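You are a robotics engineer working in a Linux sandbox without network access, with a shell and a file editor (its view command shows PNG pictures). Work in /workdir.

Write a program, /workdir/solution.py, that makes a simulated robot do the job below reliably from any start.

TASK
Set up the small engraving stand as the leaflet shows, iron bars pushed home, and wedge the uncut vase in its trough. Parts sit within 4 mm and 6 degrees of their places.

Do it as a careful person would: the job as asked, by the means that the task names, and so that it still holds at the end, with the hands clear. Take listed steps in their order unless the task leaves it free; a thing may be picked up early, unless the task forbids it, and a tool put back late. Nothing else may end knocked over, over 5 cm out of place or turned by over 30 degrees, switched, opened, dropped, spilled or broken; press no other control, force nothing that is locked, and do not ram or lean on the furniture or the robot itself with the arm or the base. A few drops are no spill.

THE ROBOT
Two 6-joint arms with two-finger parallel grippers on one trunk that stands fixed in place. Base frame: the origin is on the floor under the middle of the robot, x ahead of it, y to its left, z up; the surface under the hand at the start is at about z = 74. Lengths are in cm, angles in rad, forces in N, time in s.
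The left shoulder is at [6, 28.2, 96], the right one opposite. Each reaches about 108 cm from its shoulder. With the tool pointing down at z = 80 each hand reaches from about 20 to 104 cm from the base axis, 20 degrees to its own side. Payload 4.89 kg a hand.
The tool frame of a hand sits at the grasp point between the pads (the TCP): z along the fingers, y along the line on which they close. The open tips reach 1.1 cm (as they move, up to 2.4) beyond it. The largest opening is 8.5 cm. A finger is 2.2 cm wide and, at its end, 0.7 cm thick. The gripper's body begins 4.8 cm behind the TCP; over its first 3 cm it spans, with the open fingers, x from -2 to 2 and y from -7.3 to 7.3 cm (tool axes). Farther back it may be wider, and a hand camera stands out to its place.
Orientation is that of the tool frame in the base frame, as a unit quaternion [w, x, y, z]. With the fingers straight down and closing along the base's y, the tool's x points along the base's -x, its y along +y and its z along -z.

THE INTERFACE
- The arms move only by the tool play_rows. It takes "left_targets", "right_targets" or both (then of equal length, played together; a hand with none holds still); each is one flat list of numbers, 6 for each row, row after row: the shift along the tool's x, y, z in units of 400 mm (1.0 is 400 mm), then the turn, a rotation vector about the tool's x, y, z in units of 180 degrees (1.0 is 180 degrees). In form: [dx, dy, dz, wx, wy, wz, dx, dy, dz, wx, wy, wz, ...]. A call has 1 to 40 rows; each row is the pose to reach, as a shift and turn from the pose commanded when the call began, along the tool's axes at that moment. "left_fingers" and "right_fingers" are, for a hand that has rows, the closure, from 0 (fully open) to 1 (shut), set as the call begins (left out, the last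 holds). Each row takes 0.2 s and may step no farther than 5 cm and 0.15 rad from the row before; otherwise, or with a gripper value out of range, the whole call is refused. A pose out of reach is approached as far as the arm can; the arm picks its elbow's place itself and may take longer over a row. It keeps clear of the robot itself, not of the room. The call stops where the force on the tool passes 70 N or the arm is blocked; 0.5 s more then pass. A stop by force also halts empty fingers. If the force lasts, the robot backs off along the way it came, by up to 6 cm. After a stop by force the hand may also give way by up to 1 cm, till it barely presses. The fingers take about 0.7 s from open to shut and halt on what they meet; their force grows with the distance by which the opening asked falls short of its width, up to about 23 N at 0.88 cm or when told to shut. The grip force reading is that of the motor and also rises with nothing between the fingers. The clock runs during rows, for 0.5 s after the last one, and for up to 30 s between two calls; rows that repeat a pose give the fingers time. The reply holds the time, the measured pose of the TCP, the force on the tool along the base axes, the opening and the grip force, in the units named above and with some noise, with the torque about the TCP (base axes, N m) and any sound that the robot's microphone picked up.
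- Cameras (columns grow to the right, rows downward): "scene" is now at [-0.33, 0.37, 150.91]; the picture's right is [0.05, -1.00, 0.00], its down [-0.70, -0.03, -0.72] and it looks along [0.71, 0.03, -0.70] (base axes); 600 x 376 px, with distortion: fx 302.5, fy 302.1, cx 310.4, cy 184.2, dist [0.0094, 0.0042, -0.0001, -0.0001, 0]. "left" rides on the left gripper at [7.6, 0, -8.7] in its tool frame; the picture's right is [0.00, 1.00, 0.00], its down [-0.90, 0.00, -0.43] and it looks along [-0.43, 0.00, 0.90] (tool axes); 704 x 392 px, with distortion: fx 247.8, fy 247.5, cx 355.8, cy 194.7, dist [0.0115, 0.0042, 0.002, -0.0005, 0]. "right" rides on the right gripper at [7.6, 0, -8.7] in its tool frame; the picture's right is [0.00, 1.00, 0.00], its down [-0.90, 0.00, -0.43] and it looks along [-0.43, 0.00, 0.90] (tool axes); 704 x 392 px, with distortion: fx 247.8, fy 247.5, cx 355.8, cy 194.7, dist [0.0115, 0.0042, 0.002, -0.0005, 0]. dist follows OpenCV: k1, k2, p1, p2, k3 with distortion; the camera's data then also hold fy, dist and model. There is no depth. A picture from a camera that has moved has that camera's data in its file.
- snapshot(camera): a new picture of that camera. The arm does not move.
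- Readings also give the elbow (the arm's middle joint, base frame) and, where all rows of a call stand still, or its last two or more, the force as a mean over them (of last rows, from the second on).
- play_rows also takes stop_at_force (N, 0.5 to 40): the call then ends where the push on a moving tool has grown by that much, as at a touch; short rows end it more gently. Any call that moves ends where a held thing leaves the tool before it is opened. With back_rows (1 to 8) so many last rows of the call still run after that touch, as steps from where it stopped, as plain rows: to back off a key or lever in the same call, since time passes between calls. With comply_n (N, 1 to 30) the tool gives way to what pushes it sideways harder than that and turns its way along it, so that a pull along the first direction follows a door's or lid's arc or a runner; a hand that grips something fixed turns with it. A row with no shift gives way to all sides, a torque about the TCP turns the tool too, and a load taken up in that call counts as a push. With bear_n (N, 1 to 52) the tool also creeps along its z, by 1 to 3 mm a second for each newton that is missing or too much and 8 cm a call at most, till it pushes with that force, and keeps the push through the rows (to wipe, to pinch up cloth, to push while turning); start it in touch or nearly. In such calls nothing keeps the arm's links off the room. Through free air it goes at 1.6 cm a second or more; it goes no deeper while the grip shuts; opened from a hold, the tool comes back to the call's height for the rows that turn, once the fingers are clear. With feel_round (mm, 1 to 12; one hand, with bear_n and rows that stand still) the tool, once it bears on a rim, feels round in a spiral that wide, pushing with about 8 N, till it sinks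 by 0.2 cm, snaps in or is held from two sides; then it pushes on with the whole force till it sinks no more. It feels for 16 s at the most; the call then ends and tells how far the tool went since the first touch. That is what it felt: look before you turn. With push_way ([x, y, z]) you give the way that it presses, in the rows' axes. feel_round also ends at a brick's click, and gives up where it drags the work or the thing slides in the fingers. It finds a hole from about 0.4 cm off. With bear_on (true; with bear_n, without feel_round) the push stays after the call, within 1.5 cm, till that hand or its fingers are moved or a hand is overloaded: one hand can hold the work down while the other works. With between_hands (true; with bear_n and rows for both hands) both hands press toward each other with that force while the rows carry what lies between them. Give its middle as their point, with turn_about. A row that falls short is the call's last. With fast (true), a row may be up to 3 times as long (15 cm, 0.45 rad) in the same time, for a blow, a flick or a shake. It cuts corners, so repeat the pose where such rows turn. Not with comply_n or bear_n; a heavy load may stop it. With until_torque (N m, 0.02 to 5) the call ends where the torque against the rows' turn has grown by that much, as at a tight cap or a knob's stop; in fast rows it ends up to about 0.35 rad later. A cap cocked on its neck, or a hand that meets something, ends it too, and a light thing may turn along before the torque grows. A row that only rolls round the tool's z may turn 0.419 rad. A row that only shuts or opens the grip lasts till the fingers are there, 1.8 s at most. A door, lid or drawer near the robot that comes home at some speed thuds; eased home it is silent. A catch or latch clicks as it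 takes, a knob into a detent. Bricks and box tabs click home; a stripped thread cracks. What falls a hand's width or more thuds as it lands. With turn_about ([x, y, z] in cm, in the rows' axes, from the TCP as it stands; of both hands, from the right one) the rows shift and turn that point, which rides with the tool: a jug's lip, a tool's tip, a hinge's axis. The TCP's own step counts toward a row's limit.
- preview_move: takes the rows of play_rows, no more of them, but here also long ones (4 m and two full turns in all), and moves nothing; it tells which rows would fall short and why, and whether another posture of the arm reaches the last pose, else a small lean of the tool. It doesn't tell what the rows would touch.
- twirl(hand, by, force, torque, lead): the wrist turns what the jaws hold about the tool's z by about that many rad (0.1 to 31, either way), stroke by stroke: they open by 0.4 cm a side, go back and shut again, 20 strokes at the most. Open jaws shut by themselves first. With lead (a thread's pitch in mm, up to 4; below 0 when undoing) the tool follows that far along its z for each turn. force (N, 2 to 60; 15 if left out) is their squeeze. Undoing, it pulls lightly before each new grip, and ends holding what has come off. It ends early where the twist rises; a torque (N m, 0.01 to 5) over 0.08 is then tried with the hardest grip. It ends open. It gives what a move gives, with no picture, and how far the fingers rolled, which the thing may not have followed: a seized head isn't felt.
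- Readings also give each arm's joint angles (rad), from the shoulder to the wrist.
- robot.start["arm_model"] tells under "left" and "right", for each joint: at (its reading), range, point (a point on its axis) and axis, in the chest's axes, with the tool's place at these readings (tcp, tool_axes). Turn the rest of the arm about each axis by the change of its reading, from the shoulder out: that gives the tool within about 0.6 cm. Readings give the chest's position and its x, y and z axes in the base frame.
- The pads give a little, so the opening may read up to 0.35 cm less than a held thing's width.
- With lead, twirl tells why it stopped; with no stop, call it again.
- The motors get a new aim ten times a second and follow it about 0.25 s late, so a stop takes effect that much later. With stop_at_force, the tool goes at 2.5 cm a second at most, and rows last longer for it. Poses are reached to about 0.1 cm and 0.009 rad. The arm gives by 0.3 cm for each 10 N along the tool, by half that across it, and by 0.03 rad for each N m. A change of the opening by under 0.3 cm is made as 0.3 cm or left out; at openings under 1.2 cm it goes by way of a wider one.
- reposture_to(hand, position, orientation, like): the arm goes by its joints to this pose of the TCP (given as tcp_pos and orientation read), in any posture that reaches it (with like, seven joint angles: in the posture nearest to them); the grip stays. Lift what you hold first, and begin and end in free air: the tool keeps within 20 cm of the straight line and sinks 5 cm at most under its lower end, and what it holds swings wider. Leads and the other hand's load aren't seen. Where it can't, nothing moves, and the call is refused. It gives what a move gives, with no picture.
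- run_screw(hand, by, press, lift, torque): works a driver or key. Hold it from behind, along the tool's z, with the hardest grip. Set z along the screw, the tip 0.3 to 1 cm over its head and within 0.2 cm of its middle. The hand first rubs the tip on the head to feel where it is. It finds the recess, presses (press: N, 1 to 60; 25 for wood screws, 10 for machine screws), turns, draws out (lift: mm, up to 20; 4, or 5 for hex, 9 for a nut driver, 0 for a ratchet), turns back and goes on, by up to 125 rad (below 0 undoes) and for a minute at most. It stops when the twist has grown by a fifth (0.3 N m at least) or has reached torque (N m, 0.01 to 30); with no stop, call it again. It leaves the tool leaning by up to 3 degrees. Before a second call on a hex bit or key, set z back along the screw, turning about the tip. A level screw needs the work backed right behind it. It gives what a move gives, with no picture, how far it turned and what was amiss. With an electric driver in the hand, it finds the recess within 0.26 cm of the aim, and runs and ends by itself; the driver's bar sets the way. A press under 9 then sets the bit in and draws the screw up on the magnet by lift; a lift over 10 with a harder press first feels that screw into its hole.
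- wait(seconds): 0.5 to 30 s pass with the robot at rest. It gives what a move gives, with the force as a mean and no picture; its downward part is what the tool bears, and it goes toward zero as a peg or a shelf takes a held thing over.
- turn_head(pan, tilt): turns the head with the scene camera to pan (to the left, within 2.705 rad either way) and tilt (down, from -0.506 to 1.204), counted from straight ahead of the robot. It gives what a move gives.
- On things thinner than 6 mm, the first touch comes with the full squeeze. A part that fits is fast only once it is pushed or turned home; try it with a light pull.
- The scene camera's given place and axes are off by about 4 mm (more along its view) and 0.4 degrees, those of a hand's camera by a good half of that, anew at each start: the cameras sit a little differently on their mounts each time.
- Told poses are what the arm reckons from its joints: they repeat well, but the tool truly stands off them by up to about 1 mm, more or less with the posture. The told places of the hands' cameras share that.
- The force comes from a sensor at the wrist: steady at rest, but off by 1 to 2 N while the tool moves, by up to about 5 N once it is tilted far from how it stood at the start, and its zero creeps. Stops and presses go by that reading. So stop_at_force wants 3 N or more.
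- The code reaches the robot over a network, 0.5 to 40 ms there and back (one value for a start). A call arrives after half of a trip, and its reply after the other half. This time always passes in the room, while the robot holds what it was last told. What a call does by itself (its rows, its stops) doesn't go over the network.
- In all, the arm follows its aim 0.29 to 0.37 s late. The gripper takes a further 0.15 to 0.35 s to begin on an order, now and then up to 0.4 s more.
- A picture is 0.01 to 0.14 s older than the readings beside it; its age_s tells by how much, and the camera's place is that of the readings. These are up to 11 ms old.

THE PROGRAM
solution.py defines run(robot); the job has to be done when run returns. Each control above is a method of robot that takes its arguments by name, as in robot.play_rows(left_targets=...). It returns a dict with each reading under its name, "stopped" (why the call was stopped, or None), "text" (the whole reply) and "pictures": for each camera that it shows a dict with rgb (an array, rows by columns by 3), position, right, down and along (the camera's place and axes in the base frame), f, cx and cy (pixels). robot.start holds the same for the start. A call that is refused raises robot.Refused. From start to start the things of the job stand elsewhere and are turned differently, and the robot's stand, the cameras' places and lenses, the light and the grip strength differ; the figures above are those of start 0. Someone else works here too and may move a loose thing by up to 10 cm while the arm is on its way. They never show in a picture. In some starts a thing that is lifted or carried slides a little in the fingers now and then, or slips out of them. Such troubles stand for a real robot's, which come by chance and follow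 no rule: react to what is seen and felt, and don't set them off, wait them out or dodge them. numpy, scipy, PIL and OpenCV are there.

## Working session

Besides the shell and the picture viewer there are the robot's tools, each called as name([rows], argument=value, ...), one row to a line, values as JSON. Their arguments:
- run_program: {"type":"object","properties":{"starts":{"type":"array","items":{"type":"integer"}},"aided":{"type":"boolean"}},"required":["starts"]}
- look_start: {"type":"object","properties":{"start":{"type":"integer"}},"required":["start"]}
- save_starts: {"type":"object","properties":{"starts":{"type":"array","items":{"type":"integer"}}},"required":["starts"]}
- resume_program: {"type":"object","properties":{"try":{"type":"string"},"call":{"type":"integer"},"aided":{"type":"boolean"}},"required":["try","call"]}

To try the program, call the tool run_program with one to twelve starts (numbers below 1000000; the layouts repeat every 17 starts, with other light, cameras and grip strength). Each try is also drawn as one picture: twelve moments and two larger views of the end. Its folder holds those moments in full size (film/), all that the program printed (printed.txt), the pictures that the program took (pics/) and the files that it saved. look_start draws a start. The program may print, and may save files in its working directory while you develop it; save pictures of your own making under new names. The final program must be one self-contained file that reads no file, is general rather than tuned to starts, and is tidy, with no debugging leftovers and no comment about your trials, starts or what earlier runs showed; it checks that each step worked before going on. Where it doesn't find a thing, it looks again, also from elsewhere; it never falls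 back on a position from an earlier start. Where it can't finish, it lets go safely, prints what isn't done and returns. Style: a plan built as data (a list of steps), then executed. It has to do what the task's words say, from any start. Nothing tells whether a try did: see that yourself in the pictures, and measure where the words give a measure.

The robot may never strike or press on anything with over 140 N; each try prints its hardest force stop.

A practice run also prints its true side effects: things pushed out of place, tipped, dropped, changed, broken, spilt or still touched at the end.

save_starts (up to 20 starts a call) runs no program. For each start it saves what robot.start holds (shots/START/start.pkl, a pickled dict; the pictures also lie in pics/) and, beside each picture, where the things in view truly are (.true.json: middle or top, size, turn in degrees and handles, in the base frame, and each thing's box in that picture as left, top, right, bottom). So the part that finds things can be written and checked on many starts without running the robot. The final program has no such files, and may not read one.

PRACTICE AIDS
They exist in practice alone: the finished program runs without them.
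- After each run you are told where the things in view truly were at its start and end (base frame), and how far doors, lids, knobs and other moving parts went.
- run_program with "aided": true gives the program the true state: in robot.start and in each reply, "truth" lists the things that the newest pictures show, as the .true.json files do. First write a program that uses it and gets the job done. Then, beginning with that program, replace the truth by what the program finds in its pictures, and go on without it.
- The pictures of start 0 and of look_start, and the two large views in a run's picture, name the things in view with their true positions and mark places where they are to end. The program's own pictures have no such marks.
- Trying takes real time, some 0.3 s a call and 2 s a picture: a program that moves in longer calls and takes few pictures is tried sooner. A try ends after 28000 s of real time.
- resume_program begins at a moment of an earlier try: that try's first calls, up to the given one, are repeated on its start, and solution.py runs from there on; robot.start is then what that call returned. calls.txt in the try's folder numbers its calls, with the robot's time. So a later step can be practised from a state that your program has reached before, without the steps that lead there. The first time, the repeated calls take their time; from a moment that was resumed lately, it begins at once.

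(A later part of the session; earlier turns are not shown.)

```bash
cd /workdir && cat src/a_geometry.py src/b_shapes.py
```

```text
"""Sets up the small engraving stand as its leaflet shows and wedges the uncut vase in the trough.

The parts are found by matching their shapes to pictures from the hand cameras.
Grips and paths are planned against what was found, and every step is checked by eye and by touch.
Lengths are in cm, forces in N, and a pose is a 4 x 4 matrix in the base frame.
"""
import itertools
from dataclasses import dataclass
from functools import cache, cached_property

import cv2
import numpy as np
from scipy import ndimage
from scipy.spatial.transform import Rotation

TABLE = 74.0
X, Y, Z = np.eye(3)


class Trouble(Exception):
    """A step did not go as it should."""


# ---------------------------------------------------------------- poses


def make_pose(rotation=np.eye(3), position=(0, 0, 0)):
    rotation, position = np.asarray(rotation, float), np.asarray(position, float)
    pose = np.zeros(np.broadcast_shapes(rotation.shape[:-2], position.shape[:-1]) + (4, 4))
    pose[..., :3, :3], pose[..., :3, 3], pose[..., 3, 3] = rotation, position, 1
    return pose


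def shift(x=0.0, y=0.0, z=0.0):
    return make_pose(position=(x, y, z))


def spin(axis, radians):
    """Rotation matrices about one axis, for one angle or an array of them."""
    radians = np.asarray(radians, float)[..., None, None]
    cross = np.cross(np.eye(3), axis)
    return np.eye(3) + np.sin(radians) * cross + (1 - np.cos(radians)) * (cross @ cross)


def turn(axis, degrees):
    return make_pose(spin(axis, np.radians(degrees)))


def inverse(pose):
    return np.linalg.inv(pose)


def place(pose, points):
    """Points of a frame in its parent's axes; a stack of poses gives a stack of point sets."""
    return points @ np.swapaxes(pose[..., :3, :3], -1, -2) + pose[..., None, :3, 3]


def moved(pose, vector):
    return make_pose(pose[..., :3, :3], pose[..., :3, 3] + vector)


def nudged(pose, step):
    """The pose shifted by step[:3] and turned about its origin by step[3:], in the parent's axes."""
    return make_pose(Rotation.from_rotvec(step[..., 3:]).as_matrix() @ pose[:3, :3], pose[:3, 3] + step[..., :3])


def difference(pose, origin):
    """The step that nudges origin into pose."""
    rotation = Rotation.from_matrix(pose[:3, :3] @ origin[:3, :3].T).as_rotvec()
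    return np.r_[pose[:3, 3] - origin[:3, 3], rotation]


def apart(a, b):
    """Distance and angle in degrees between two poses."""
    step = difference(a, b)
    return np.linalg.norm(step[:3]), np.degrees(np.linalg.norm(step[3:]))


def unit(vectors):
    return vectors / np.maximum(np.linalg.norm(vectors, axis=-1, keepdims=True), 1e-9)


def dot(a, b):
    return (a * b).sum(-1)


def grid(*axes):
    return np.stack(np.meshgrid(*axes, indexing="ij"), -1)


def spread(points, count):
    """Some of the points, each as far as can be from those before it."""
    distance, chosen = np.linalg.norm(points - points.mean(0), axis=1), []
    for _ in range(count):
        chosen.append(points[distance.argmax()])
        distance = np.minimum(distance if len(chosen) > 1 else np.inf, np.linalg.norm(points - chosen[-1], axis=1))
    return np.array(chosen)


def climb(score, size, rounds=5, count=400):
    """Random search for the best step, in units of its expected size; score takes a stack of steps."""
    rng, best = np.random.default_rng(0), np.zeros((1, size))
    for width in 0.55 ** np.arange(rounds):
        steps = np.r_[best, best[rng.integers(len(best), size=count)] + width * rng.normal(size=(count, size))]
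        scores = score(steps)
        best = steps[np.argsort(-scores)[:5]]
    return best[0], scores.max()


# ---------------------------------------------------------------- blocks

FACES = [(0, 1, 2, 3), (4, 5, 6, 7), (0, 1, 5, 4), (3, 2, 6, 7), (0, 3, 7, 4), (1, 2, 6, 5)]
EDGES = [(sorted(set(FACES[f]) & set(FACES[g])), f, g)
         for f, g in itertools.combinations(range(6), 2) if f // 2 != g // 2]


def block(x, y, z, top_x=None, top_y=None):
    """The corners of a box, tapered if its top differs. A range is (low, high) or a half width."""
    def level(xs, ys, height):
        (x0, x1), (y0, y1) = [r if isinstance(r, tuple) else (-r, r) for r in (xs, ys)]
        return [(x0, y0, height), (x1, y0, height), (x1, y1, height), (x0, y1, height)]
    return np.array(level(x, y, z[0]) + level(top_x or x, top_y or y, z[1]), float)


def surface_points(blocks, spacing):
    """Points all over the faces of some blocks."""
    points = []
    for a, b, c, d in np.reshape(np.array(blocks)[:, FACES], (-1, 4, 3)):
        along, across = [int(np.linalg.norm(corner - a) / spacing) + 2 for corner in (b, d)]
        points.append(np.linspace(np.linspace(a, b, along), np.linspace(d, c, along), across).reshape(-1, 3))
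    return np.unique(np.concatenate(points).round(3), axis=0)


class Solid:
    """A union of blocks."""

    def __init__(self, corners):
        self.corners = np.reshape(corners, (-1, 8, 3)).astype(float)
        faces = self.corners[:, FACES]
        normals = unit(np.cross(faces[:, :, 2] - faces[:, :, 0], faces[:, :, 3] - faces[:, :, 1]))
        middles = faces.mean(2)
        self.normals = normals * np.sign(dot(normals, middles - self.corners.mean(1)[:, None]))[..., None]
        self.offsets = dot(self.normals, middles)
        self.low, self.high = self.corners.min(1), self.corners.max(1)

    def distance(self, points, reach=3.0):
        """How far each point is from the solid (negative inside), up to reach."""
        flat = points.reshape(-1, 3).T.copy()
        result = np.full(flat.shape[1], float(reach))
        low, high = self.low - reach, self.high + reach
        for i in np.flatnonzero((low < flat.max(1, initial=-1e9)).all(1) & (high > flat.min(1, initial=1e9)).all(1)):
            near = np.flatnonzero((flat[1] > low[i, 1]) & (flat[1] < high[i, 1]) & (flat[2] < high[i, 2]))
            heights = self.normals[i] @ flat[:, near] - self.offsets[i][:, None]
            slabs = np.maximum(heights[::2], heights[1::2])
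            outside = np.sqrt((np.maximum(slabs, 0) ** 2).sum(0))
            result[near] = np.minimum(result[near], outside + np.minimum(slabs.max(0), 0))
        return result.reshape(points.shape[:-1])

    def hides(self, points, eye, swell=0.0):
        """Whether the solid, grown by swell, is in the way from each point to the eye."""
        hidden = np.zeros(len(points), bool)
        if not len(points):
            return hidden
        low, high = np.minimum(points.min(0), eye) - 1, np.maximum(points.max(0), eye) + 1
        for i in np.flatnonzero((self.low < high).all(1) & (self.high > low).all(1)):
            start = self.normals[i] @ points.T - self.offsets[i][:, None] - swell
            end = (self.normals[i] @ eye - self.offsets[i] - swell)[:, None]
            crossing = start / np.where(start == end, 1e-9, start - end)
            enter = np.where(start > 0, np.where(end > 0, 2, crossing), 0).max(0)
            leave = np.where((start <= 0) & (end > 0), crossing, 1).min(0)
            hidden |= enter < leave
        return hidden


# ---------------------------------------------------------------- shapes


class Shape:
    """A thing made of blocks, each of some material, with holes cut in it.

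    It can rest with any of the directions in rests downward. It is the same after any of the turns in twins,
    and looks much the same after those in flips.
    """
    swell = -0.04

    def __init__(self, pieces, holes=(), rests=(-Z,), twins=(np.eye(4),), flips=(), rounding=0.0, spacing=0.45):
        self.rests, self.twins, self.flips = unit(np.array(rests, float)), np.array(twins), flips
        self.materials = [material for material, _ in pieces]
        self.solid = Solid([corners for _, corners in pieces])
        self.holes = Solid(holes) if len(holes) else None
        self.points = surface_points(self.solid.corners, max(1.5, 2 * spacing))
        self.rounding, self.spacing = rounding, spacing
        self.radius = np.linalg.norm(self.points - (self.points.min(0) + self.points.max(0)) / 2, axis=1).max()
        self.edges = self.find_edges()

    @cached_property
    def template(self):
        """Points spread through the inside, their materials, and points in the air just around it."""
        low, high = self.solid.low.min(0), self.solid.high.max(0)
        points = np.random.default_rng(0).uniform(low - 1.2, high + 1.2, (30000, 3))
        distance = self.solid.distance(points)
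        inside, outside = spread(points[distance < max(-0.2, 0.5 * distance.min())], 100), spread(points[(distance > 0.5) & (distance < 1)], 100)
        return inside, self.material_at(inside, cut=False), outside

    def material_at(self, points, cut=True):
        """The name of the material at each point, empty where there is air."""
        names = np.full(len(points), "", object)
        for material, corners in zip(self.materials, self.solid.corners):
            names[Solid(corners).distance(points) < 0] = material
        if self.holes and cut:
            names[self.holes.distance(points) < 0] = ""
        return names

    def find_edges(self):
        """Rows of point, tangent and both face normals along the edges that show."""
        rows = []
        for solid in filter(None, (self.solid, self.holes)):
            for corners, normals in zip(solid.corners, solid.normals):
                for (i, j), f, g in EDGES:
                    length = np.linalg.norm(corners[j] - corners[i])
                    count = int(length / self.spacing) if length > 0.8 else 0
                    for share in np.linspace(0.3 / length, 1 - 0.3 / length, count):
                        rows.append([corners[i] + share * (corners[j] - corners[i]),
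                                     unit(corners[j] - corners[i]), normals[f], normals[g]])
        rows = np.array(rows)
        signs = np.array([(1, 1), (1, -1), (-1, -1), (-1, 1)])
        around = np.array([self.material_at(rows[:, 0] + 0.06 * (a * rows[:, 2] + b * rows[:, 3])) for a, b in signs])
        filled = (around != "").T
        count, mixed = filled.sum(1), np.array([len(set(names)) > 2 for names in around.T])
        facing = np.where((count == 1)[:, None], -signs[filled.argmax(1)], signs[filled.argmin(1)])
        surface = unit(((-filled.astype(int) @ signs)[:, :, None] * rows[:, 2:]).sum(1))
        rows[:, 2:] = np.where((count == 2)[:, None, None], surface[:, None], rows[:, 2:] * facing[:, :, None])
        keep = (count == 1) | ((count < 4) & mixed)
        self.convex = (count == 1)[keep]
        self.sunk = self.holes.distance(rows[keep, 0]) < 0.01 if self.holes else np.zeros(keep.sum(), bool)
        return rows[keep]

    def outline(self, eye):
        """Points and tangents of the edges seen from an eye in the shape's frame, and which lie on its contour."""
        points, tangents, first, second = np.moveaxis(self.edges, 1, 0)
        rays = unit(eye - points)
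        facing = np.sort([dot(rays, first), dot(rays, second)], 0)
        contour = self.convex & (facing[0] < 0.05) & ~self.sunk
        seen = np.where(contour | self.sunk, facing[1] > 0.1, facing[0] > 0.15)
        outward = unit(first + second)
        across = unit(np.cross(tangents, rays))
        across *= np.sign(dot(across, outward))[:, None]
        bulge = np.where(contour[:, None], across, outward) - first - second
        points = points + self.rounding * self.convex[:, None] * bulge
        seen &= ~self.solid.hides(points + 0.02 * outward + 0.3 * rays, eye, self.swell)
        return points[seen], np.cross(rays, across)[seen], across[seen], contour[seen]


class Lathed(Shape):
    """A thing turned about its z axis, given by sections of (z, radius) points, each of some material, and by its rims."""

    def __init__(self, sections, rims, **options):
        self.rims = rims
        self.spans = [(material, *low, *high) for material, profile in sections for low, high in zip(profile, profile[1:])]
        self.ends = np.array([self.spans[0][1] * Z, self.spans[-1][3] * Z])
        self.swell = -0.2 * max(radius for _, radius, _ in rims)
        half = np.array([(0, -1.12), (0.97, -0.56), (0.97, 0.56), (0, 1.12)])
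        super().__init__([(material, np.r_[np.c_[side * r0 * half, [z0] * 4], np.c_[side * r1 * half, [z1] * 4]])
                          for material, z0, r0, z1, r1 in self.spans for side in (1, -1)],
                         twins=turn(Z, np.arange(0, 360, 15)), **options)

    def find_edges(self):
        """Rows of z, radius and slope along the profile."""
        return np.array([(z0 + share * (z1 - z0), r0 + share * (r1 - r0), (r1 - r0) / (z1 - z0))
                         for _, z0, r0, z1, r1 in self.spans for count in [max(1, int((z1 - z0) / self.spacing))]
                         for share in (np.arange(count) + 0.5) / count])

    def outline(self, eye):
        z, radius, slope = self.edges.T
        cosine = (radius + slope * (eye[2] - z)) / np.hypot(*eye[:2])
        z, radius, slope, cosine = [np.tile(a[np.abs(cosine) < 0.95], 2) for a in (z, radius, slope, cosine)]
        angle = np.arctan2(eye[1], eye[0]) + np.arccos(cosine) * np.repeat((1, -1), len(z) // 2)
        radial = np.c_[np.cos(angle), np.sin(angle), 0 * angle]
        points, across = [radius[:, None] * radial + z[:, None] * Z], [unit(radial - slope[:, None] * Z)]
        contour = [np.ones(len(z), bool)]
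        for z, radius, side in self.rims:
            angle = np.linspace(0, 2 * np.pi, max(16, int(12 * radius)), endpoint=False)
            radial = np.c_[np.cos(angle), np.sin(angle), 0 * angle]
            rim = radius * radial + z * Z
            rays = unit(eye - rim)
            facing = np.sort([dot(rays, radial), side * rays[:, 2]], 0)
            normal = unit(np.cross(np.cross(Z, radial), rays))
            normal *= np.sign(dot(normal, radial + side * Z))[:, None]
            seen = (facing[1] > 0.05) & (facing[0] < 0.2)
            points, across, contour = points + [rim[seen]], across + [normal[seen]], contour + [seen[seen]]
        points, across, contour = map(np.concatenate, (points, across, contour))
        seen = ~self.solid.hides(points, eye, self.swell)
        return points[seen], np.cross(unit(eye - points), across)[seen], across[seen], contour[seen]


def tenon(x, y, shoulder, end):
    """The two blocks of a light tenon with its chamfered end."""
    chamfer = end - 0.25 * np.sign(end - shoulder)
    inset = [(r[0] + 0.25, r[1] - 0.25) if isinstance(r, tuple) else r - 0.25 for r in (x, y)]
    return [block(x, y, (shoulder, chamfer)), block(x, y, (chamfer, end), *inset)]


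def around(middle, half):
    return (middle - half, middle + half)


def of(material, blocks):
    return [(material, corners) for corners in blocks]


HALF_TURNS = [np.eye(4), turn(Z, 180)]
MORTISES = [(x, y) for x in (4.5, -4.5) for y in (8.5, -8.5)]

SHAPES = {
    "base": Shape([("walnut", block(7.0, 12.5, (0, 2.8))), ("white", block((-6.8, -4.6), 3.6, (2.6, 2.8)))],
                  [block(around(x, 0.85), around(y, 0.85), (1.0, 2.8)) for x, y in MORTISES]),
    "leg": Shape([("walnut", block(1.4, 1.4, (-4, 4)))] + of("pine", tenon(0.8, 0.8, 4, 5.6) + tenon(0.8, 0.8, -4, -5.6)),
                 rests=(-Z, -X), twins=[turn(Z, a) @ turn(X, b) for a in (0, 90, 180, 270) for b in (0, 180)], rounding=0.15),
    "bearer": Shape(of("walnut", [block(1.6, 6.2, (-2.7, -0.3)), block(1.6, (2.9, 6.2), (-0.3, 2.4)),
                                  block(1.6, (-6.2, -2.9), (-0.3, 2.4)),
                                  block(1.6, (2.9, 6.2), (2.4, 2.7), top_y=(3.2, 6.2)),
                                  block(1.6, (-6.2, -2.9), (2.4, 2.7), top_y=(-6.2, -3.2))])
                    + [("pine", block(0.38, 0.38, (-0.3, 0.7)))],
                    [block(0.85, around(y, 0.85), (-2.7, -1)) for y in (4.5, -4.5)],
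                    rests=(-Z, Z, X, Y), twins=HALF_TURNS, rounding=0.05),
    "plank": Shape([("pine", block(15.6, 2.8, (-2.1, 2.1)))],
                   [block(around(x, 0.75), 1.05, (0.2, 2.1)) for x in (13.5, -13.5)],
                   rests=(-Z, Z, Y, X), twins=HALF_TURNS, flips=[turn(X, 180)]),
    "bar": Lathed([("iron", [(-8.75, 0.5), (-4.3, 0.5)]), ("iron", [(-4.3, 0.8), (-3.9, 0.8)]),
                   ("iron", [(-3.9, 0.5), (8.25, 0.5), (8.75, 0.25)])],
                  [(-8.75, 0.5, -1), (-4.3, 0.8, -1), (-3.9, 0.8, 1), (8.75, 0.25, 1)],
                  rests=[(0, -1, 0.025)], flips=[turn(Y, 180)]),
    "cleat": Shape([("walnut", block(1.2, 2.4, (-1.5, 3.3)))] + of("walnut", tenon(0.7, 1.0, -1.5, -3.3)),
                   rests=(-Z, Z, X, Y), twins=HALF_TURNS, rounding=0.15),
    "wedge": Shape([("red", block((-1.4, 0.4), 1.4, (-2.6, 4.4), top_x=1.4))]
                   + of("red", tenon((-1.1, 0.3), 1.0, -2.6, -4.4)),
                   rests=(-X, (7, 0, -1), Y, -Y, Z, -Z), rounding=0.05),
    "vase": Lathed([("gold", [(-12.05, 2.8), (-11.65, 2.8)]),
                    ("black", [(-11.65, 2.7), (-10.1, 1.72), (2, 2.85), (2.8, 2.7), (3.8, 2.1)]),
                    ("gold", [(3.8, 2.15), (4.25, 2.05)]), ("black", [(4.25, 1.85), (5.3, 1.3), (6.8, 1.2)]),
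                    ("gold", [(6.8, 1.58), (7.9, 1.58)]), ("black", [(7.9, 1.15), (9.5, 1.2), (10.8, 1.75), (11.85, 2.75)])],
                   [(-12.05, 2.8, -1), (-11.65, 2.8, 1), (3.8, 2.15, -1), (4.25, 2.05, 1), (6.8, 1.58, -1), (7.9, 1.58, 1),
                    (11.85, 2.75, 1)], rests=(-Y, -Z, Z)),
    "leaflet": Shape([("white", block((-9.6, -9.3), 21, (0, 26.5), top_x=(-0.2, 0.1)))], spacing=1.5),
    "leg rack": Shape([("beige", block((3.7, 7.3), (17.8, 40.2), (0, 1.95)))],
                      [block(around(5.5, 0.9), around(y, 0.9), (0.3, 1.95)) for y in (20, 26, 32, 38)], spacing=0.6),
    "small rack": Shape([("beige", block((-2.2, 10.2), (-22.9, -18.9), (0, 2.15)))],
                        [block(around(x, 1.1), around(-20.95, 0.8), (0.3, 2.15)) for x in (0.2, 7.8)], spacing=0.6),
    "tray": Shape(of("beige", [block((-15.8, -3.0), (24.3, 33.7), (0, 0.5)), block((-4.0, -3.0), (24.3, 33.7), (0.5, 1.8)),
                               block((-15.8, -14.8), (24.3, 33.7), (0.5, 1.8))]), spacing=0.6),
    "cradle": Shape([("beige", block((-16.5, 8.5), (-42.8, -36.2), (0, 0.5))),
                     ("black", block((-16.5, -14.5), (-42.8, -36.2), (0.5, 2.2))),
                     ("black", block((6.5, 8.5), (-42.8, -36.2), (0.5, 2.2)))], spacing=0.6),
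    "bolts": Shape(of("iron", [block(0.9, (12.5, 14.3), (0, 0.7)), block(0.9, (-14.3, -12.5), (0, 0.7))])),
    "floor": Shape(of("iron", [block((-50, -21.8), 80, (-1, -0.5)), block((-21.8, 50), (-80, -65), (-1, -0.5))]), spacing=20),
}
FIXTURES = ("leg rack", "small rack", "tray", "cradle", "bolts", "floor")
```

```bash
cd /workdir && cat src/c_views.py src/d_arms.py
```

```text
# ---------------------------------------------------------------- pictures

CONTRAST = np.array([[1 / 3, 1 / 3, 1 / 3], [3, -3, 0], [1, 1, -2]], np.float32)

# Mean and spread of log brightness, log red/green and log green/blue, all relative to the table.
MATERIALS = {
    "table": ((0.0, 0.0, 0.0), (0.3, 0.011, 0.016)),
    "shade": ((-0.8, -0.003, 0.012), (0.4, 0.018, 0.028)),
    "white": ((0.38, 0.028, -0.015), (0.13, 0.013, 0.028)),
    "beige": ((-0.25, 0.078, 0.055), (0.4, 0.014, 0.024)),
    "iron": ((-0.45, 0.038, 0.005), (0.28, 0.013, 0.02)),
    "walnut": ((-0.6, 0.175, 0.15), (0.38, 0.024, 0.036)),
    "pine": ((-0.05, 0.2, 0.25), (0.3, 0.025, 0.035)),
    "red": ((-0.45, 0.44, 0.15), (0.35, 0.07, 0.07)),
    "gold": ((-0.5, 0.17, 0.48), (0.45, 0.07, 0.13)),
    "black": ((-1.25, 0.03, 0.08), (0.25, 0.06, 0.07)),
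}
MATERIAL = {name: index for index, name in enumerate(MATERIALS)}
OTHER_COLOURS = 0.3
# What else a material may look like, by gloss, grain, print or shadow.
MAY_LOOK_LIKE = {
    "table": {"shade": 1, "white": 0.7, "black": 0.4, "iron": 0.15},
    "white": {"beige": 0.6, "walnut": 0.5, "pine": 0.5, "iron": 0.4, "black": 0.4, "red": 0.4, "table": 0.1},
    "beige": {"black": 0.5, "iron": 0.3, "walnut": 0.1},
    "iron": {"white": 0.5, "black": 0.4, "beige": 0.1, "shade": 0.1},
    "walnut": {"pine": 0.55, "black": 0.5, "gold": 0.4, "other": 0.4},
    "pine": {"walnut": 0.55, "gold": 0.5, "other": 0.4},
    "red": {"walnut": 0.1, "black": 0.1},
    "gold": {"pine": 0.6, "other": 0.5, "walnut": 0.4, "white": 0.3, "black": 0.2},
    "black": {"iron": 0.7, "other": 0.7, "gold": 0.4, "white": 0.5, "beige": 0.4, "walnut": 0.4, "pine": 0.3, "shade": 0.3},
}
LIKENESS = np.array([[1 if look == name else MAY_LOOK_LIKE.get(name, {}).get(look, 0) for look in [*MATERIALS, "other"]]
                     for name in MATERIALS], np.float32)


def materials_of(colours):
    """The chance of each material, and last of anything else, for colours given in units of the table's."""
    red, green, blue = np.moveaxis(np.log(colours + 0.1), -1, 0)
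    features = (red + green + blue) / 3, red - green, green - blue
    odds = []
    for means, spreads in MATERIALS.values():
        distance = sum(((f - mean) / spread) ** 2 for f, mean, spread in zip(features, means, spreads))
        odds.append(((1 + distance / 7) ** 5 * float(16 * np.prod(spreads))) ** -1)
    odds = np.stack(odds + [np.full_like(red, OTHER_COLOURS)], -1)
    return odds / odds.sum(-1, keepdims=True)


def camera_pose(picture):
    axes = np.array([picture[key] for key in ("right", "down", "along")], float).T
    return make_pose(Rotation.from_matrix(axes).as_matrix(), picture["position"])


class Camera:
    """What has been learnt about a camera: how it truly sits on its mount, and the colour it gives the table."""

    def __init__(self, name):
        self.name, self.mount, self.white = name, np.eye(4), None


class View:
    """A picture freed of lens distortion, with its camera's pose and the pixels that the robot leaves clear."""

    def __init__(self, camera, picture, robot_hulls):
        self.camera, self.robot_hulls, self.slip = camera, robot_hulls, np.eye(4)
        self.told = camera_pose(picture)
        self.lens = np.array([[picture["f"], 0, picture["cx"]],
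                              [0, picture.get("fy", picture["f"]), picture["cy"]], [0, 0, 1]], float)
        self.size = picture["rgb"].shape[1::-1]
        columns, rows = cv2.initUndistortRectifyMap(self.lens, np.array(picture.get("dist", [0] * 5), float),
                                                    None, self.lens, self.size, cv2.CV_32FC1)
        self.rgb = cv2.remap(np.ascontiguousarray(picture["rgb"]), columns, rows, cv2.INTER_CUBIC,
                             borderMode=cv2.BORDER_REPLICATE)
        self.framed = (columns > 3) & (columns < self.size[0] - 4) & (rows > 3) & (rows < self.size[1] - 4)
        self.refresh()

    def refresh(self):
        self.locate()
        self.clear = self.framed & ~self.cover(self.robot_hulls, 4)

    def locate(self):
        self.pose = self.told @ self.camera.mount @ self.slip
        self.eye = self.pose[:3, 3]

    def project(self, points):
        """Pixels and depths of points."""
        local = (points - self.eye) @ self.pose[:3, :3]
        depth = np.maximum(local[..., 2], 0.05)
        return local[..., :2] / depth[..., None] * self.lens.diagonal()[:2] + self.lens[:2, 2], depth

    def cover(self, hulls, border=0):
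        """The pixels covered by some convex point sets."""
        mask = np.zeros(self.size[::-1], np.uint8)
        for points in hulls:
            pixels, depth = self.project(points)
            if depth.max() > 1:
                hull = cv2.convexHull(np.round(8 * pixels.clip(-3e4, 3e4)).astype(np.int32))
                cv2.fillConvexPoly(mask, hull, 1, shift=3)
        return cv2.dilate(mask, np.ones((2 * border + 1,) * 2, np.uint8)) > 0

    def shows(self, points):
        pixels, depth = self.project(points)
        column, row = np.moveaxis(np.round(pixels).clip(0, np.subtract(self.size, 1)).astype(int), -1, 0)
        return self.clear[row, column] & (depth > 3)

    def table_colours(self):
        """The pixels at a spread of points on the table."""
        points = grid(np.arange(58, 96, 1.5), np.arange(-56, 56, 1.5), [TABLE]).reshape(-1, 3)
        column, row = self.project(points[self.shows(points)])[0].round().astype(int).T
        return self.rgb[row, column]

    def colours(self, pixels):
        """The colours at an array of pixel rows, in units of the table's."""
        columns, rows = np.moveaxis(pixels.astype(np.float32), -1, 0)
        return cv2.remap(self.smooth, columns, rows, cv2.INTER_LINEAR, borderMode=cv2.BORDER_REPLICATE)

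    @cached_property
    def smooth(self):
        return cv2.GaussianBlur(self.rgb / self.camera.white, (0, 0), 0.7)

    @cached_property
    def evidence(self):
        """How well each pixel suits each material, from 0 to 255."""
        return (materials_of(self.smooth) @ (255 * LIKENESS.T)).astype(np.uint8)

    def suits(self, material, where=np.s_[:]):
        """How well pixels suit the materials that a rendering gives them."""
        return np.take_along_axis(self.evidence[where], material[where][..., None], -1)[..., 0] / np.float32(255)

    def render(self, bodies):
        """The depth of the nearest of the bodies at each pixel, and its material."""
        depth, material = np.full(self.size[::-1], 1e3, np.float32), np.zeros(self.size[::-1], np.uint8)
        for body in bodies:
            solid, local = body.shape.solid, inverse(body.pose) @ self.pose
            pixels, depths = self.project(body.corners)
            for i, name in enumerate(body.shape.materials):
                (left, top), (right, bottom) = np.clip([pixels[i].min(0), pixels[i].max(0) + 1], 0, self.size).astype(int)
                if left < right and top < bottom and depths[i].max() > 1:
                    planes = (solid.normals[i] @ local[:3, :3] @ np.linalg.inv(self.lens)).astype(np.float32)[..., None, None]
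                    rows, columns = np.ogrid[top:bottom, left:right]
                    slopes = planes[:, 0] * columns.astype(np.float32) + (planes[:, 1] * rows.astype(np.float32) + planes[:, 2])
                    meets = (solid.offsets[i] - solid.normals[i] @ local[:3, 3]).astype(np.float32)[:, None, None] / (slopes + 1e-9)
                    enter, leave = np.where(slopes < 0, meets, 0).max(0), np.where(slopes < 0, 1e3, meets).min(0)
                    window = np.s_[top:bottom, left:right]
                    hit = (enter < leave) & (enter < depth[window] + 0.01)
                    depth[window][hit], material[window][hit] = enter[hit], MATERIAL[name]
        return depth, material


def balance(views):
    """Takes the commonest colour on the table as each camera's white."""
    for camera in {view.camera for view in views}:
        logs = np.log(np.concatenate([v.table_colours() for v in views if v.camera is camera]) + 1.0)
        level = logs.mean(1, keepdims=True)
        tints = (logs - level)[level[:, 0] > np.median(level) - 0.3]
        tint = np.median(tints, 0)
        for width in (0.05, 0.03, 0.02, 0.02):
            tint = np.average(tints, 0, np.exp(-0.5 * ((tints - tint) ** 2).sum(1) / width ** 2) + 1e-9)
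        plain = np.linalg.norm(logs - level - tint, axis=1) < 0.04
        camera.white = np.exp(tint + np.median(level[plain])).astype(np.float32)


# ---------------------------------------------------------------- fitting shapes to edges


@dataclass(eq=False)
class Body:
    """A thing in the room. Its state is fixed, loose, held or seated."""
    kind: str
    pose: np.ndarray
    state: str = "loose"

    @property
    def shape(self):
        return SHAPES[self.kind]

    @property
    def corners(self):
        return place(self.pose, self.shape.solid.corners)

    @property
    def position(self):
        return self.pose[:3, 3]


def solid_of(bodies):
    return Solid(np.concatenate([np.zeros((0, 8, 3))] + [body.corners for body in bodies]))


class Edges:
    """A body's outline in one view, with the picture's edge strength on a short line across each of its points."""

    def __init__(self, body, view, others, reach):
        points, tangents, across, contour = body.shape.outline(place(inverse(body.pose), view.eye[None])[0])
        points, tangents, across = place(body.pose, points), tangents @ body.pose[:3, :3].T, across @ body.pose[:3, :3].T
        seen = view.shows(points)
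        seen[seen] = ~others.hides(points[seen] + 0.5 * unit(view.eye - points[seen]), view.eye)
        self.body, self.view, self.points, self.contour = body, view, points[seen], contour[seen]
        self.count = len(self.points)
        if not self.count:
            return
        pixels, depth = view.project(self.points)
        along = view.project(self.points + 0.15 * tangents[seen])[0] - pixels
        normal = unit(along)[:, ::-1] * (1, -1)
        normal *= np.sign(dot(normal, view.project(self.points + 0.15 * across[seen])[0] - pixels))[:, None]
        self.slope = np.stack([dot(normal, view.project(self.points + 0.01 * axis)[0] - pixels) / 0.01
                               for axis in (X, Y, Z)], 1)
        self.reach = int(np.clip(reach * view.lens[0, 0] / depth.mean(), 3, 45))
        steps = np.arange(-self.reach - 2, self.reach + 3)[:, None] * normal[:, None]
        lines = np.concatenate([(pixels + side * along)[:, None] + steps for side in (-1, 0, 1)])
        colours = view.colours(lines).reshape(3, self.count, -1, 3).mean(0)
        tones = colours @ CONTRAST.T
        level = (tones[:, 2:, 0] + tones[:, :-2, 0]) / 2
        self.strength = np.linalg.norm(tones[:, 2:] - tones[:, :-2], axis=2) / (level + 0.3)
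        self.offsets = np.arange(-self.reach - 1, self.reach + 2)
        own = materials_of(colours) @ LIKENESS[[MATERIAL[name] for name in body.shape.materials]].max(0)
        own = np.pad(ndimage.uniform_filter1d(own, 2, axis=1), ((0, 0), (1, 2)), "edge")
        inner, outer = own[:, :-5], own[:, 5:]
        self.fitting = np.where(self.contour[:, None], 0.1 + inner * (0.9 - 0.5 * outer), 0.1 + 0.4 * np.minimum(inner, outer))

    def motion(self, centre):
        """Pixels by which each point moves across its edge for a step about a centre."""
        return np.c_[self.slope, np.cross(self.points - centre, self.slope)]

    def match(self, expected, width):
        """The offset of the likeliest edge near the expected one for each point, and how much to trust it."""
        before, here, after = self.strength[:, :-2], self.strength[:, 1:-1], self.strength[:, 2:]
        peak = (here > before) & (here >= after)
        offsets = self.offsets[1:-1] + 0.5 * (before - after) / np.minimum(before - 2 * here + after, -1e-6) * peak
        trust = peak * self.fitting[:, 1:-1] * here ** 2 / (here ** 2 + 0.1 ** 2)
        likely = trust * np.sqrt(here) / (1 + ((offsets - expected[:, None]) / width) ** 2) ** 2
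        best = np.arange(self.count), likely.argmax(1)
        found = offsets[best]
        return found, trust[best] / (1 + ((found - expected) / width) ** 2) ** 2

    def score(self, shifts):
        """How well the outline lies on edges of the picture, for a stack of shifts of its points."""
        merit = self.fitting * self.strength / (self.strength + 0.25)
        merit = np.pad(merit, ((0, 0), (1, 1)), constant_values=0.3 * merit.mean())
        index = np.clip(np.round(shifts).astype(int) + self.reach + 2, 0, merit.shape[1] - 1)
        return merit[np.arange(self.count), index].sum(-1)


def freedom(across=1.0, up=1.0, tilt=10.0, yaw=10.0):
    """A basis of the steps that a body is expected to make, in cm and degrees."""
    return np.diag([across, across, up, *np.radians([tilt, tilt, yaw])])


def gather(body, views, bodies, reach):
    others = solid_of([b for b in bodies if b is not body])
    return [edges for edges in (Edges(body, view, others, reach) for view in views) if edges.count > 3]


def snap(body, basis, views, bodies):
    """Moves a body within its freedom to where its outline best meets the edges, however far they lie."""
    reach = 2 * (np.abs(basis[:3]).sum(1).max() + 0.5 * body.shape.radius * np.abs(basis[3:]).sum(1).max())
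    found = gather(body, views, bodies, reach)
    if found:
        motions, count = [edges.motion(body.position) @ basis for edges in found], sum(edges.count for edges in found)
        step, _ = climb(lambda steps: sum(edges.score(steps @ motion.T) for edges, motion in zip(found, motions))
                        / count - 0.003 * (steps ** 2).sum(1), basis.shape[1])
        body.pose = nudged(body.pose, basis @ step)


def adjust(freedoms, views, bodies, widths=(2.0, 1.2, 0.8), calibrate=False, slack=0.03):
    """Moves bodies within their freedoms, the views a little and perhaps the cameras' mounts, till edges agree."""
    starts = {body: body.pose for body in freedoms}
    cameras = list({view.camera: None for view in views}) if calibrate else []
    things = list(freedoms) + views + cameras
    slot = {thing: slice(6 * i, 6 * i + 6) for i, thing in enumerate(things)}
    bases = {**freedoms, **{view: freedom(slack, slack, 1.3 * slack, 1.3 * slack) for view in views},
             **{camera: freedom(0.25, 0.25, 0.25, 0.25) for camera in cameras}}
    state = np.zeros(6 * len(things))
    for camera in cameras:
        state[slot[camera]] = np.linalg.solve(bases[camera], difference(camera.mount, np.eye(4)))
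    for width in widths:
        terms = []
        for edges in (e for body in freedoms for e in gather(body, views, bodies, 0.35 * width)):
            body, view = edges.body, edges.view
            own = -(edges.motion(view.eye).reshape(-1, 2, 3) @ view.pose[:3, :3]).reshape(-1, 6)
            movers = [(body, edges.motion(body.position)), (view, own)] + [(view.camera, own)] * calibrate
            terms.append((edges, np.r_[tuple(slot[thing] for thing, _ in movers)],
                          np.hstack([motion @ bases[thing] for thing, motion in movers])))
        step = np.zeros_like(state)
        for _ in range(4):
            normal, pull = np.eye(len(state)), -state.copy()
            for edges, index, motion in terms:
                found, trust = edges.match(motion @ step[index], width)
                weighted = motion.T * trust / 1.2 ** 2
                normal[np.ix_(index, index)] += weighted @ motion
                pull[index] += weighted @ found
            step = np.linalg.solve(normal, pull)
        state += step
        for body in freedoms:
            body.pose = nudged(starts[body], bases[body] @ state[slot[body]])
        for camera in cameras:
            camera.mount = nudged(np.eye(4), bases[camera] @ state[slot[camera]])
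        for view in views:
            view.slip = nudged(np.eye(4), bases[view] @ state[slot[view]])
            view.locate()


def agreement(body, views, bodies):
    """The share of the body's visible outline that lies on fitting edges, and how many points that outline has."""
    found = gather(body, views, bodies, 0.3)
    trust = sum(edges.match(np.zeros(edges.count), 1.5)[1].sum() for edges in found)
    count = sum(edges.count for edges in found)
    return trust / max(count, 1), count


# ---------------------------------------------------------------- the arms

POINTING_DOWN = turn(Y, 180)
PALM = [block(2.0, 3.75, (-7.7, -4.8), top_y=2.6), block((-5.9, -3.0), 1.6, (-12.3, -8.2))]
HAND_BALLS = np.array([(0, 0, -9.5, 4.3), (0, 0, -13.5, 4.5), (0, 0, -18, 4.6), (8, 0, -9.5, 2.4), (5, 0, -11, 2.2)])
FINGER_BALLS = np.array([(0, side * y, z, radius) for side in (1, -1) for y, z, radius in ((3.5, -5, 3.6), (2.5, 0, 3))])


def tip_reach(gap):
    """How far the finger tips stand beyond the TCP at an opening."""
    return np.sqrt(5.714 ** 2 - (3.758 - (8.5 - gap) / 2) ** 2) - 3.205


def finger_blocks(gap):
    """Pads, fingers, knuckles and links of the gripper, in the tool frame."""
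    pad, tip = gap / 2, tip_reach(gap)
    side = [block(1.1, (pad, pad + 1.35), (tip - 0.7, tip), top_y=(pad, pad + 0.7)),
            block(1.1, (pad, pad + 1.35), (tip - 3.0, tip - 0.7)),
            block(1.6, (pad, pad + 3.2), (tip - 4.2, tip - 3.0), 1.1, (pad, pad + 1.35)),
            block(1.9, (1.0, 7.3), (-9.1, tip - 4.2), 1.6, (pad, pad + 3.2))]
    return side + [corners * (1, -1, 1) for corners in side]


@cache
def gripper_points(gap):
    blocks = finger_blocks(gap)
    return np.r_[surface_points(blocks[:2] + blocks[4:6], 1.0), surface_points(blocks[2:4] + blocks[6:] + PALM, 2.0)]


def place_balls(poses, balls):
    centres = place(poses, balls[:, :3])
    return np.concatenate([centres, np.broadcast_to(balls[:, 3:], centres.shape[:-1] + (1,))], -1)


def ball_gap(first, second):
    """The least distance between two sets of balls."""
    first, second = first[..., :, None, :], second[..., None, :, :]
    return (np.linalg.norm(first[..., :3] - second[..., :3], axis=-1) - first[..., 3] - second[..., 3]).min((-1, -2))


class Arm:
    """The build of one six-joint arm. Poses and joint angles may come in stacks."""

    def __init__(self, name, start):
        model = start["arm_model"][name]
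        points, axes = np.array(model["point"]), np.array(model["axis"])
        self.name, self.sense = name, np.sign(axes[0, 2])
        self.limits = np.delete(model["range"], 2, 0) + (0.1, -0.1)
        self.limits[2, 0], self.limits[4] = 0.3, np.radians((25, 155))
        self.shoulder = np.array(start["chest position"]) + (*points[0, :2], points[1, 2])
        self.upper = np.linalg.norm(np.cross(points[3] - points[1], axes[1]))
        self.fore = np.linalg.norm(np.cross(points[4] - points[3], axes[1]))
        self.offset = (points[5] - points[0]) @ axes[1]
        self.wrist = abs((points[6] - points[5]) @ axes[5])
        self.hand = abs((model["tcp"] - points[5]) @ axes[6])

    def orientation(self, joints):
        swing, lift, bend, pitch, lean, roll = np.moveaxis(joints, -1, 0)
        return (spin(Z, self.sense * swing) @ spin(Y, lift + bend - pitch)
                @ spin(X, self.sense * (np.pi / 2 - lean)) @ spin(Z, -self.sense * roll) @ POINTING_DOWN[:3, :3])

    def joints(self, poses):
        """Joint angles, elbow up, for tool poses; not a number where the arm does not reach."""
        wrist = poses[..., :3, 3] - self.hand * poses[..., :3, 2] - self.shoulder
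        span = np.maximum(np.hypot(wrist[..., 0], wrist[..., 1]), 20)
        swing = np.arctan2(wrist[..., 1], wrist[..., 0]) - np.arcsin(self.offset / span)
        tool = spin(Z, -swing) @ poses[..., :3, :3]
        pitch = np.arctan2(-tool[..., 0, 2], -tool[..., 2, 2])
        lean = np.arcsin(np.clip(tool[..., 1, 2], -1, 1))
        out = np.sqrt(span ** 2 - self.offset ** 2) - self.wrist * np.cos(pitch)
        up = wrist[..., 2] + self.wrist * np.sin(pitch)
        cosine = (out ** 2 + up ** 2 - self.upper ** 2 - self.fore ** 2) / (2 * self.upper * self.fore)
        bend = np.arccos(np.clip(cosine, -1, 1))
        lift = np.arctan2(out, up) - np.arctan2(self.fore * np.sin(bend), self.upper + self.fore * cosine)
        rest = spin(X, -lean) @ spin(Y, -pitch) @ tool @ POINTING_DOWN[:3, :3]
        roll = np.arctan2(rest[..., 1, 0], rest[..., 0, 0])
        joints = np.stack([self.sense * swing, lift, bend, lift + bend - pitch,
                           np.pi / 2 - self.sense * lean, -self.sense * roll], -1)
        within = ((joints > self.limits[:, 0]) & (joints < self.limits[:, 1])).all(-1) & (span > 25)
        return np.where(within[..., None], joints, np.nan)

    def balls(self, joints):
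        """The links from the shoulder to the wrist as balls (x, y, z, radius)."""
        frame = spin(Z, self.sense * joints[..., 0])
        def pointing(angle):
            return frame[..., 0] * np.sin(angle)[..., None] + frame[..., 2] * np.cos(angle)[..., None]
        inward = self.offset * frame[..., 1]
        elbow = self.shoulder + self.upper * pointing(joints[..., 1])
        first = elbow + self.fore * pointing(joints[..., 1] + joints[..., 2])
        last = first + inward + self.wrist * pointing(joints[..., 1] + joints[..., 2] - joints[..., 3] + np.pi / 2)
        links = [(self.shoulder + inward, elbow + inward, 6, 7.0), (elbow, first, 7, 6.0),
                 (first, first + inward, 3, 6.5), (first + inward, last, 2, 6.5)]
        centres = np.concatenate([np.linspace(a, b, count, axis=-2) for a, b, count, _ in links], -2)
        radii = np.concatenate([[radius] * count for _, _, count, radius in links])
        return np.concatenate([centres, np.broadcast_to(radii[:, None], centres.shape[:-1] + (1,))], -1)

    def line(self, start, end, step):
        """Rows from one pose to another: the TCP goes straight and the wrist turns as its joints would."""
        a, b = self.joints(start), self.joints(end)
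        distance, angle = apart(start, end)
        small = angle < 20 or np.isnan(a + b).any()
        count = int(max(distance / step, angle / 7.5)) + 1
        while True:
            shares = np.arange(1, count + 1)[:, None] / count
            if small:
                turns = Rotation.from_rotvec(shares * difference(end, start)[3:]).as_matrix() @ start[:3, :3]
            else:
                turns = self.orientation(a + shares * (b - a))
            steps = Rotation.from_matrix(turns @ np.swapaxes(np.r_[[start[:3, :3]], turns[:-1]], 1, 2))
            if steps.magnitude().max() < 0.135:
                return make_pose(turns, start[:3, 3] + shares * (end[:3, 3] - start[:3, 3]))
            count += 1 + count // 4


class Hand(Arm):
    """An arm with its gripper, its camera and its latest readings. The grip is the tool's pose in its load's frame."""

    def __init__(self, name, start):
        super().__init__(name, start)
        self.camera, self.load, self.grip, self.width = Camera(name), None, None, None
        self.read(start)
        self.camera_place = inverse(self.pose) @ camera_pose(start["pictures"][name])
        self.rest = shift(34, 42 if name == "left" else -38, 114) @ POINTING_DOWN

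    def read(self, reply):
        w, x, y, z = reply[f"{self.name}_orientation"]
        self.pose = make_pose(Rotation.from_quat([x, y, z, w]).as_matrix(), reply[f"{self.name}_tcp_pos"])
        self.gap, self.angles = reply[f"{self.name}_finger_gap"], np.delete(reply[f"{self.name}_joint angles"], 2)
        self.force = np.array(reply[f"{self.name}_ft_force"])  #D
        if self.load:
            self.load.pose = self.pose @ inverse(self.grip)

    def gripper(self):
        """The blocks of the gripper as it stands."""
        return place(self.pose, np.array(finger_blocks(self.gap) + PALM))

    def bulk(self):
        """The balls of the arm and the wrist as they stand."""
        return np.r_[self.balls(self.angles), place_balls(self.pose, HAND_BALLS)]
```

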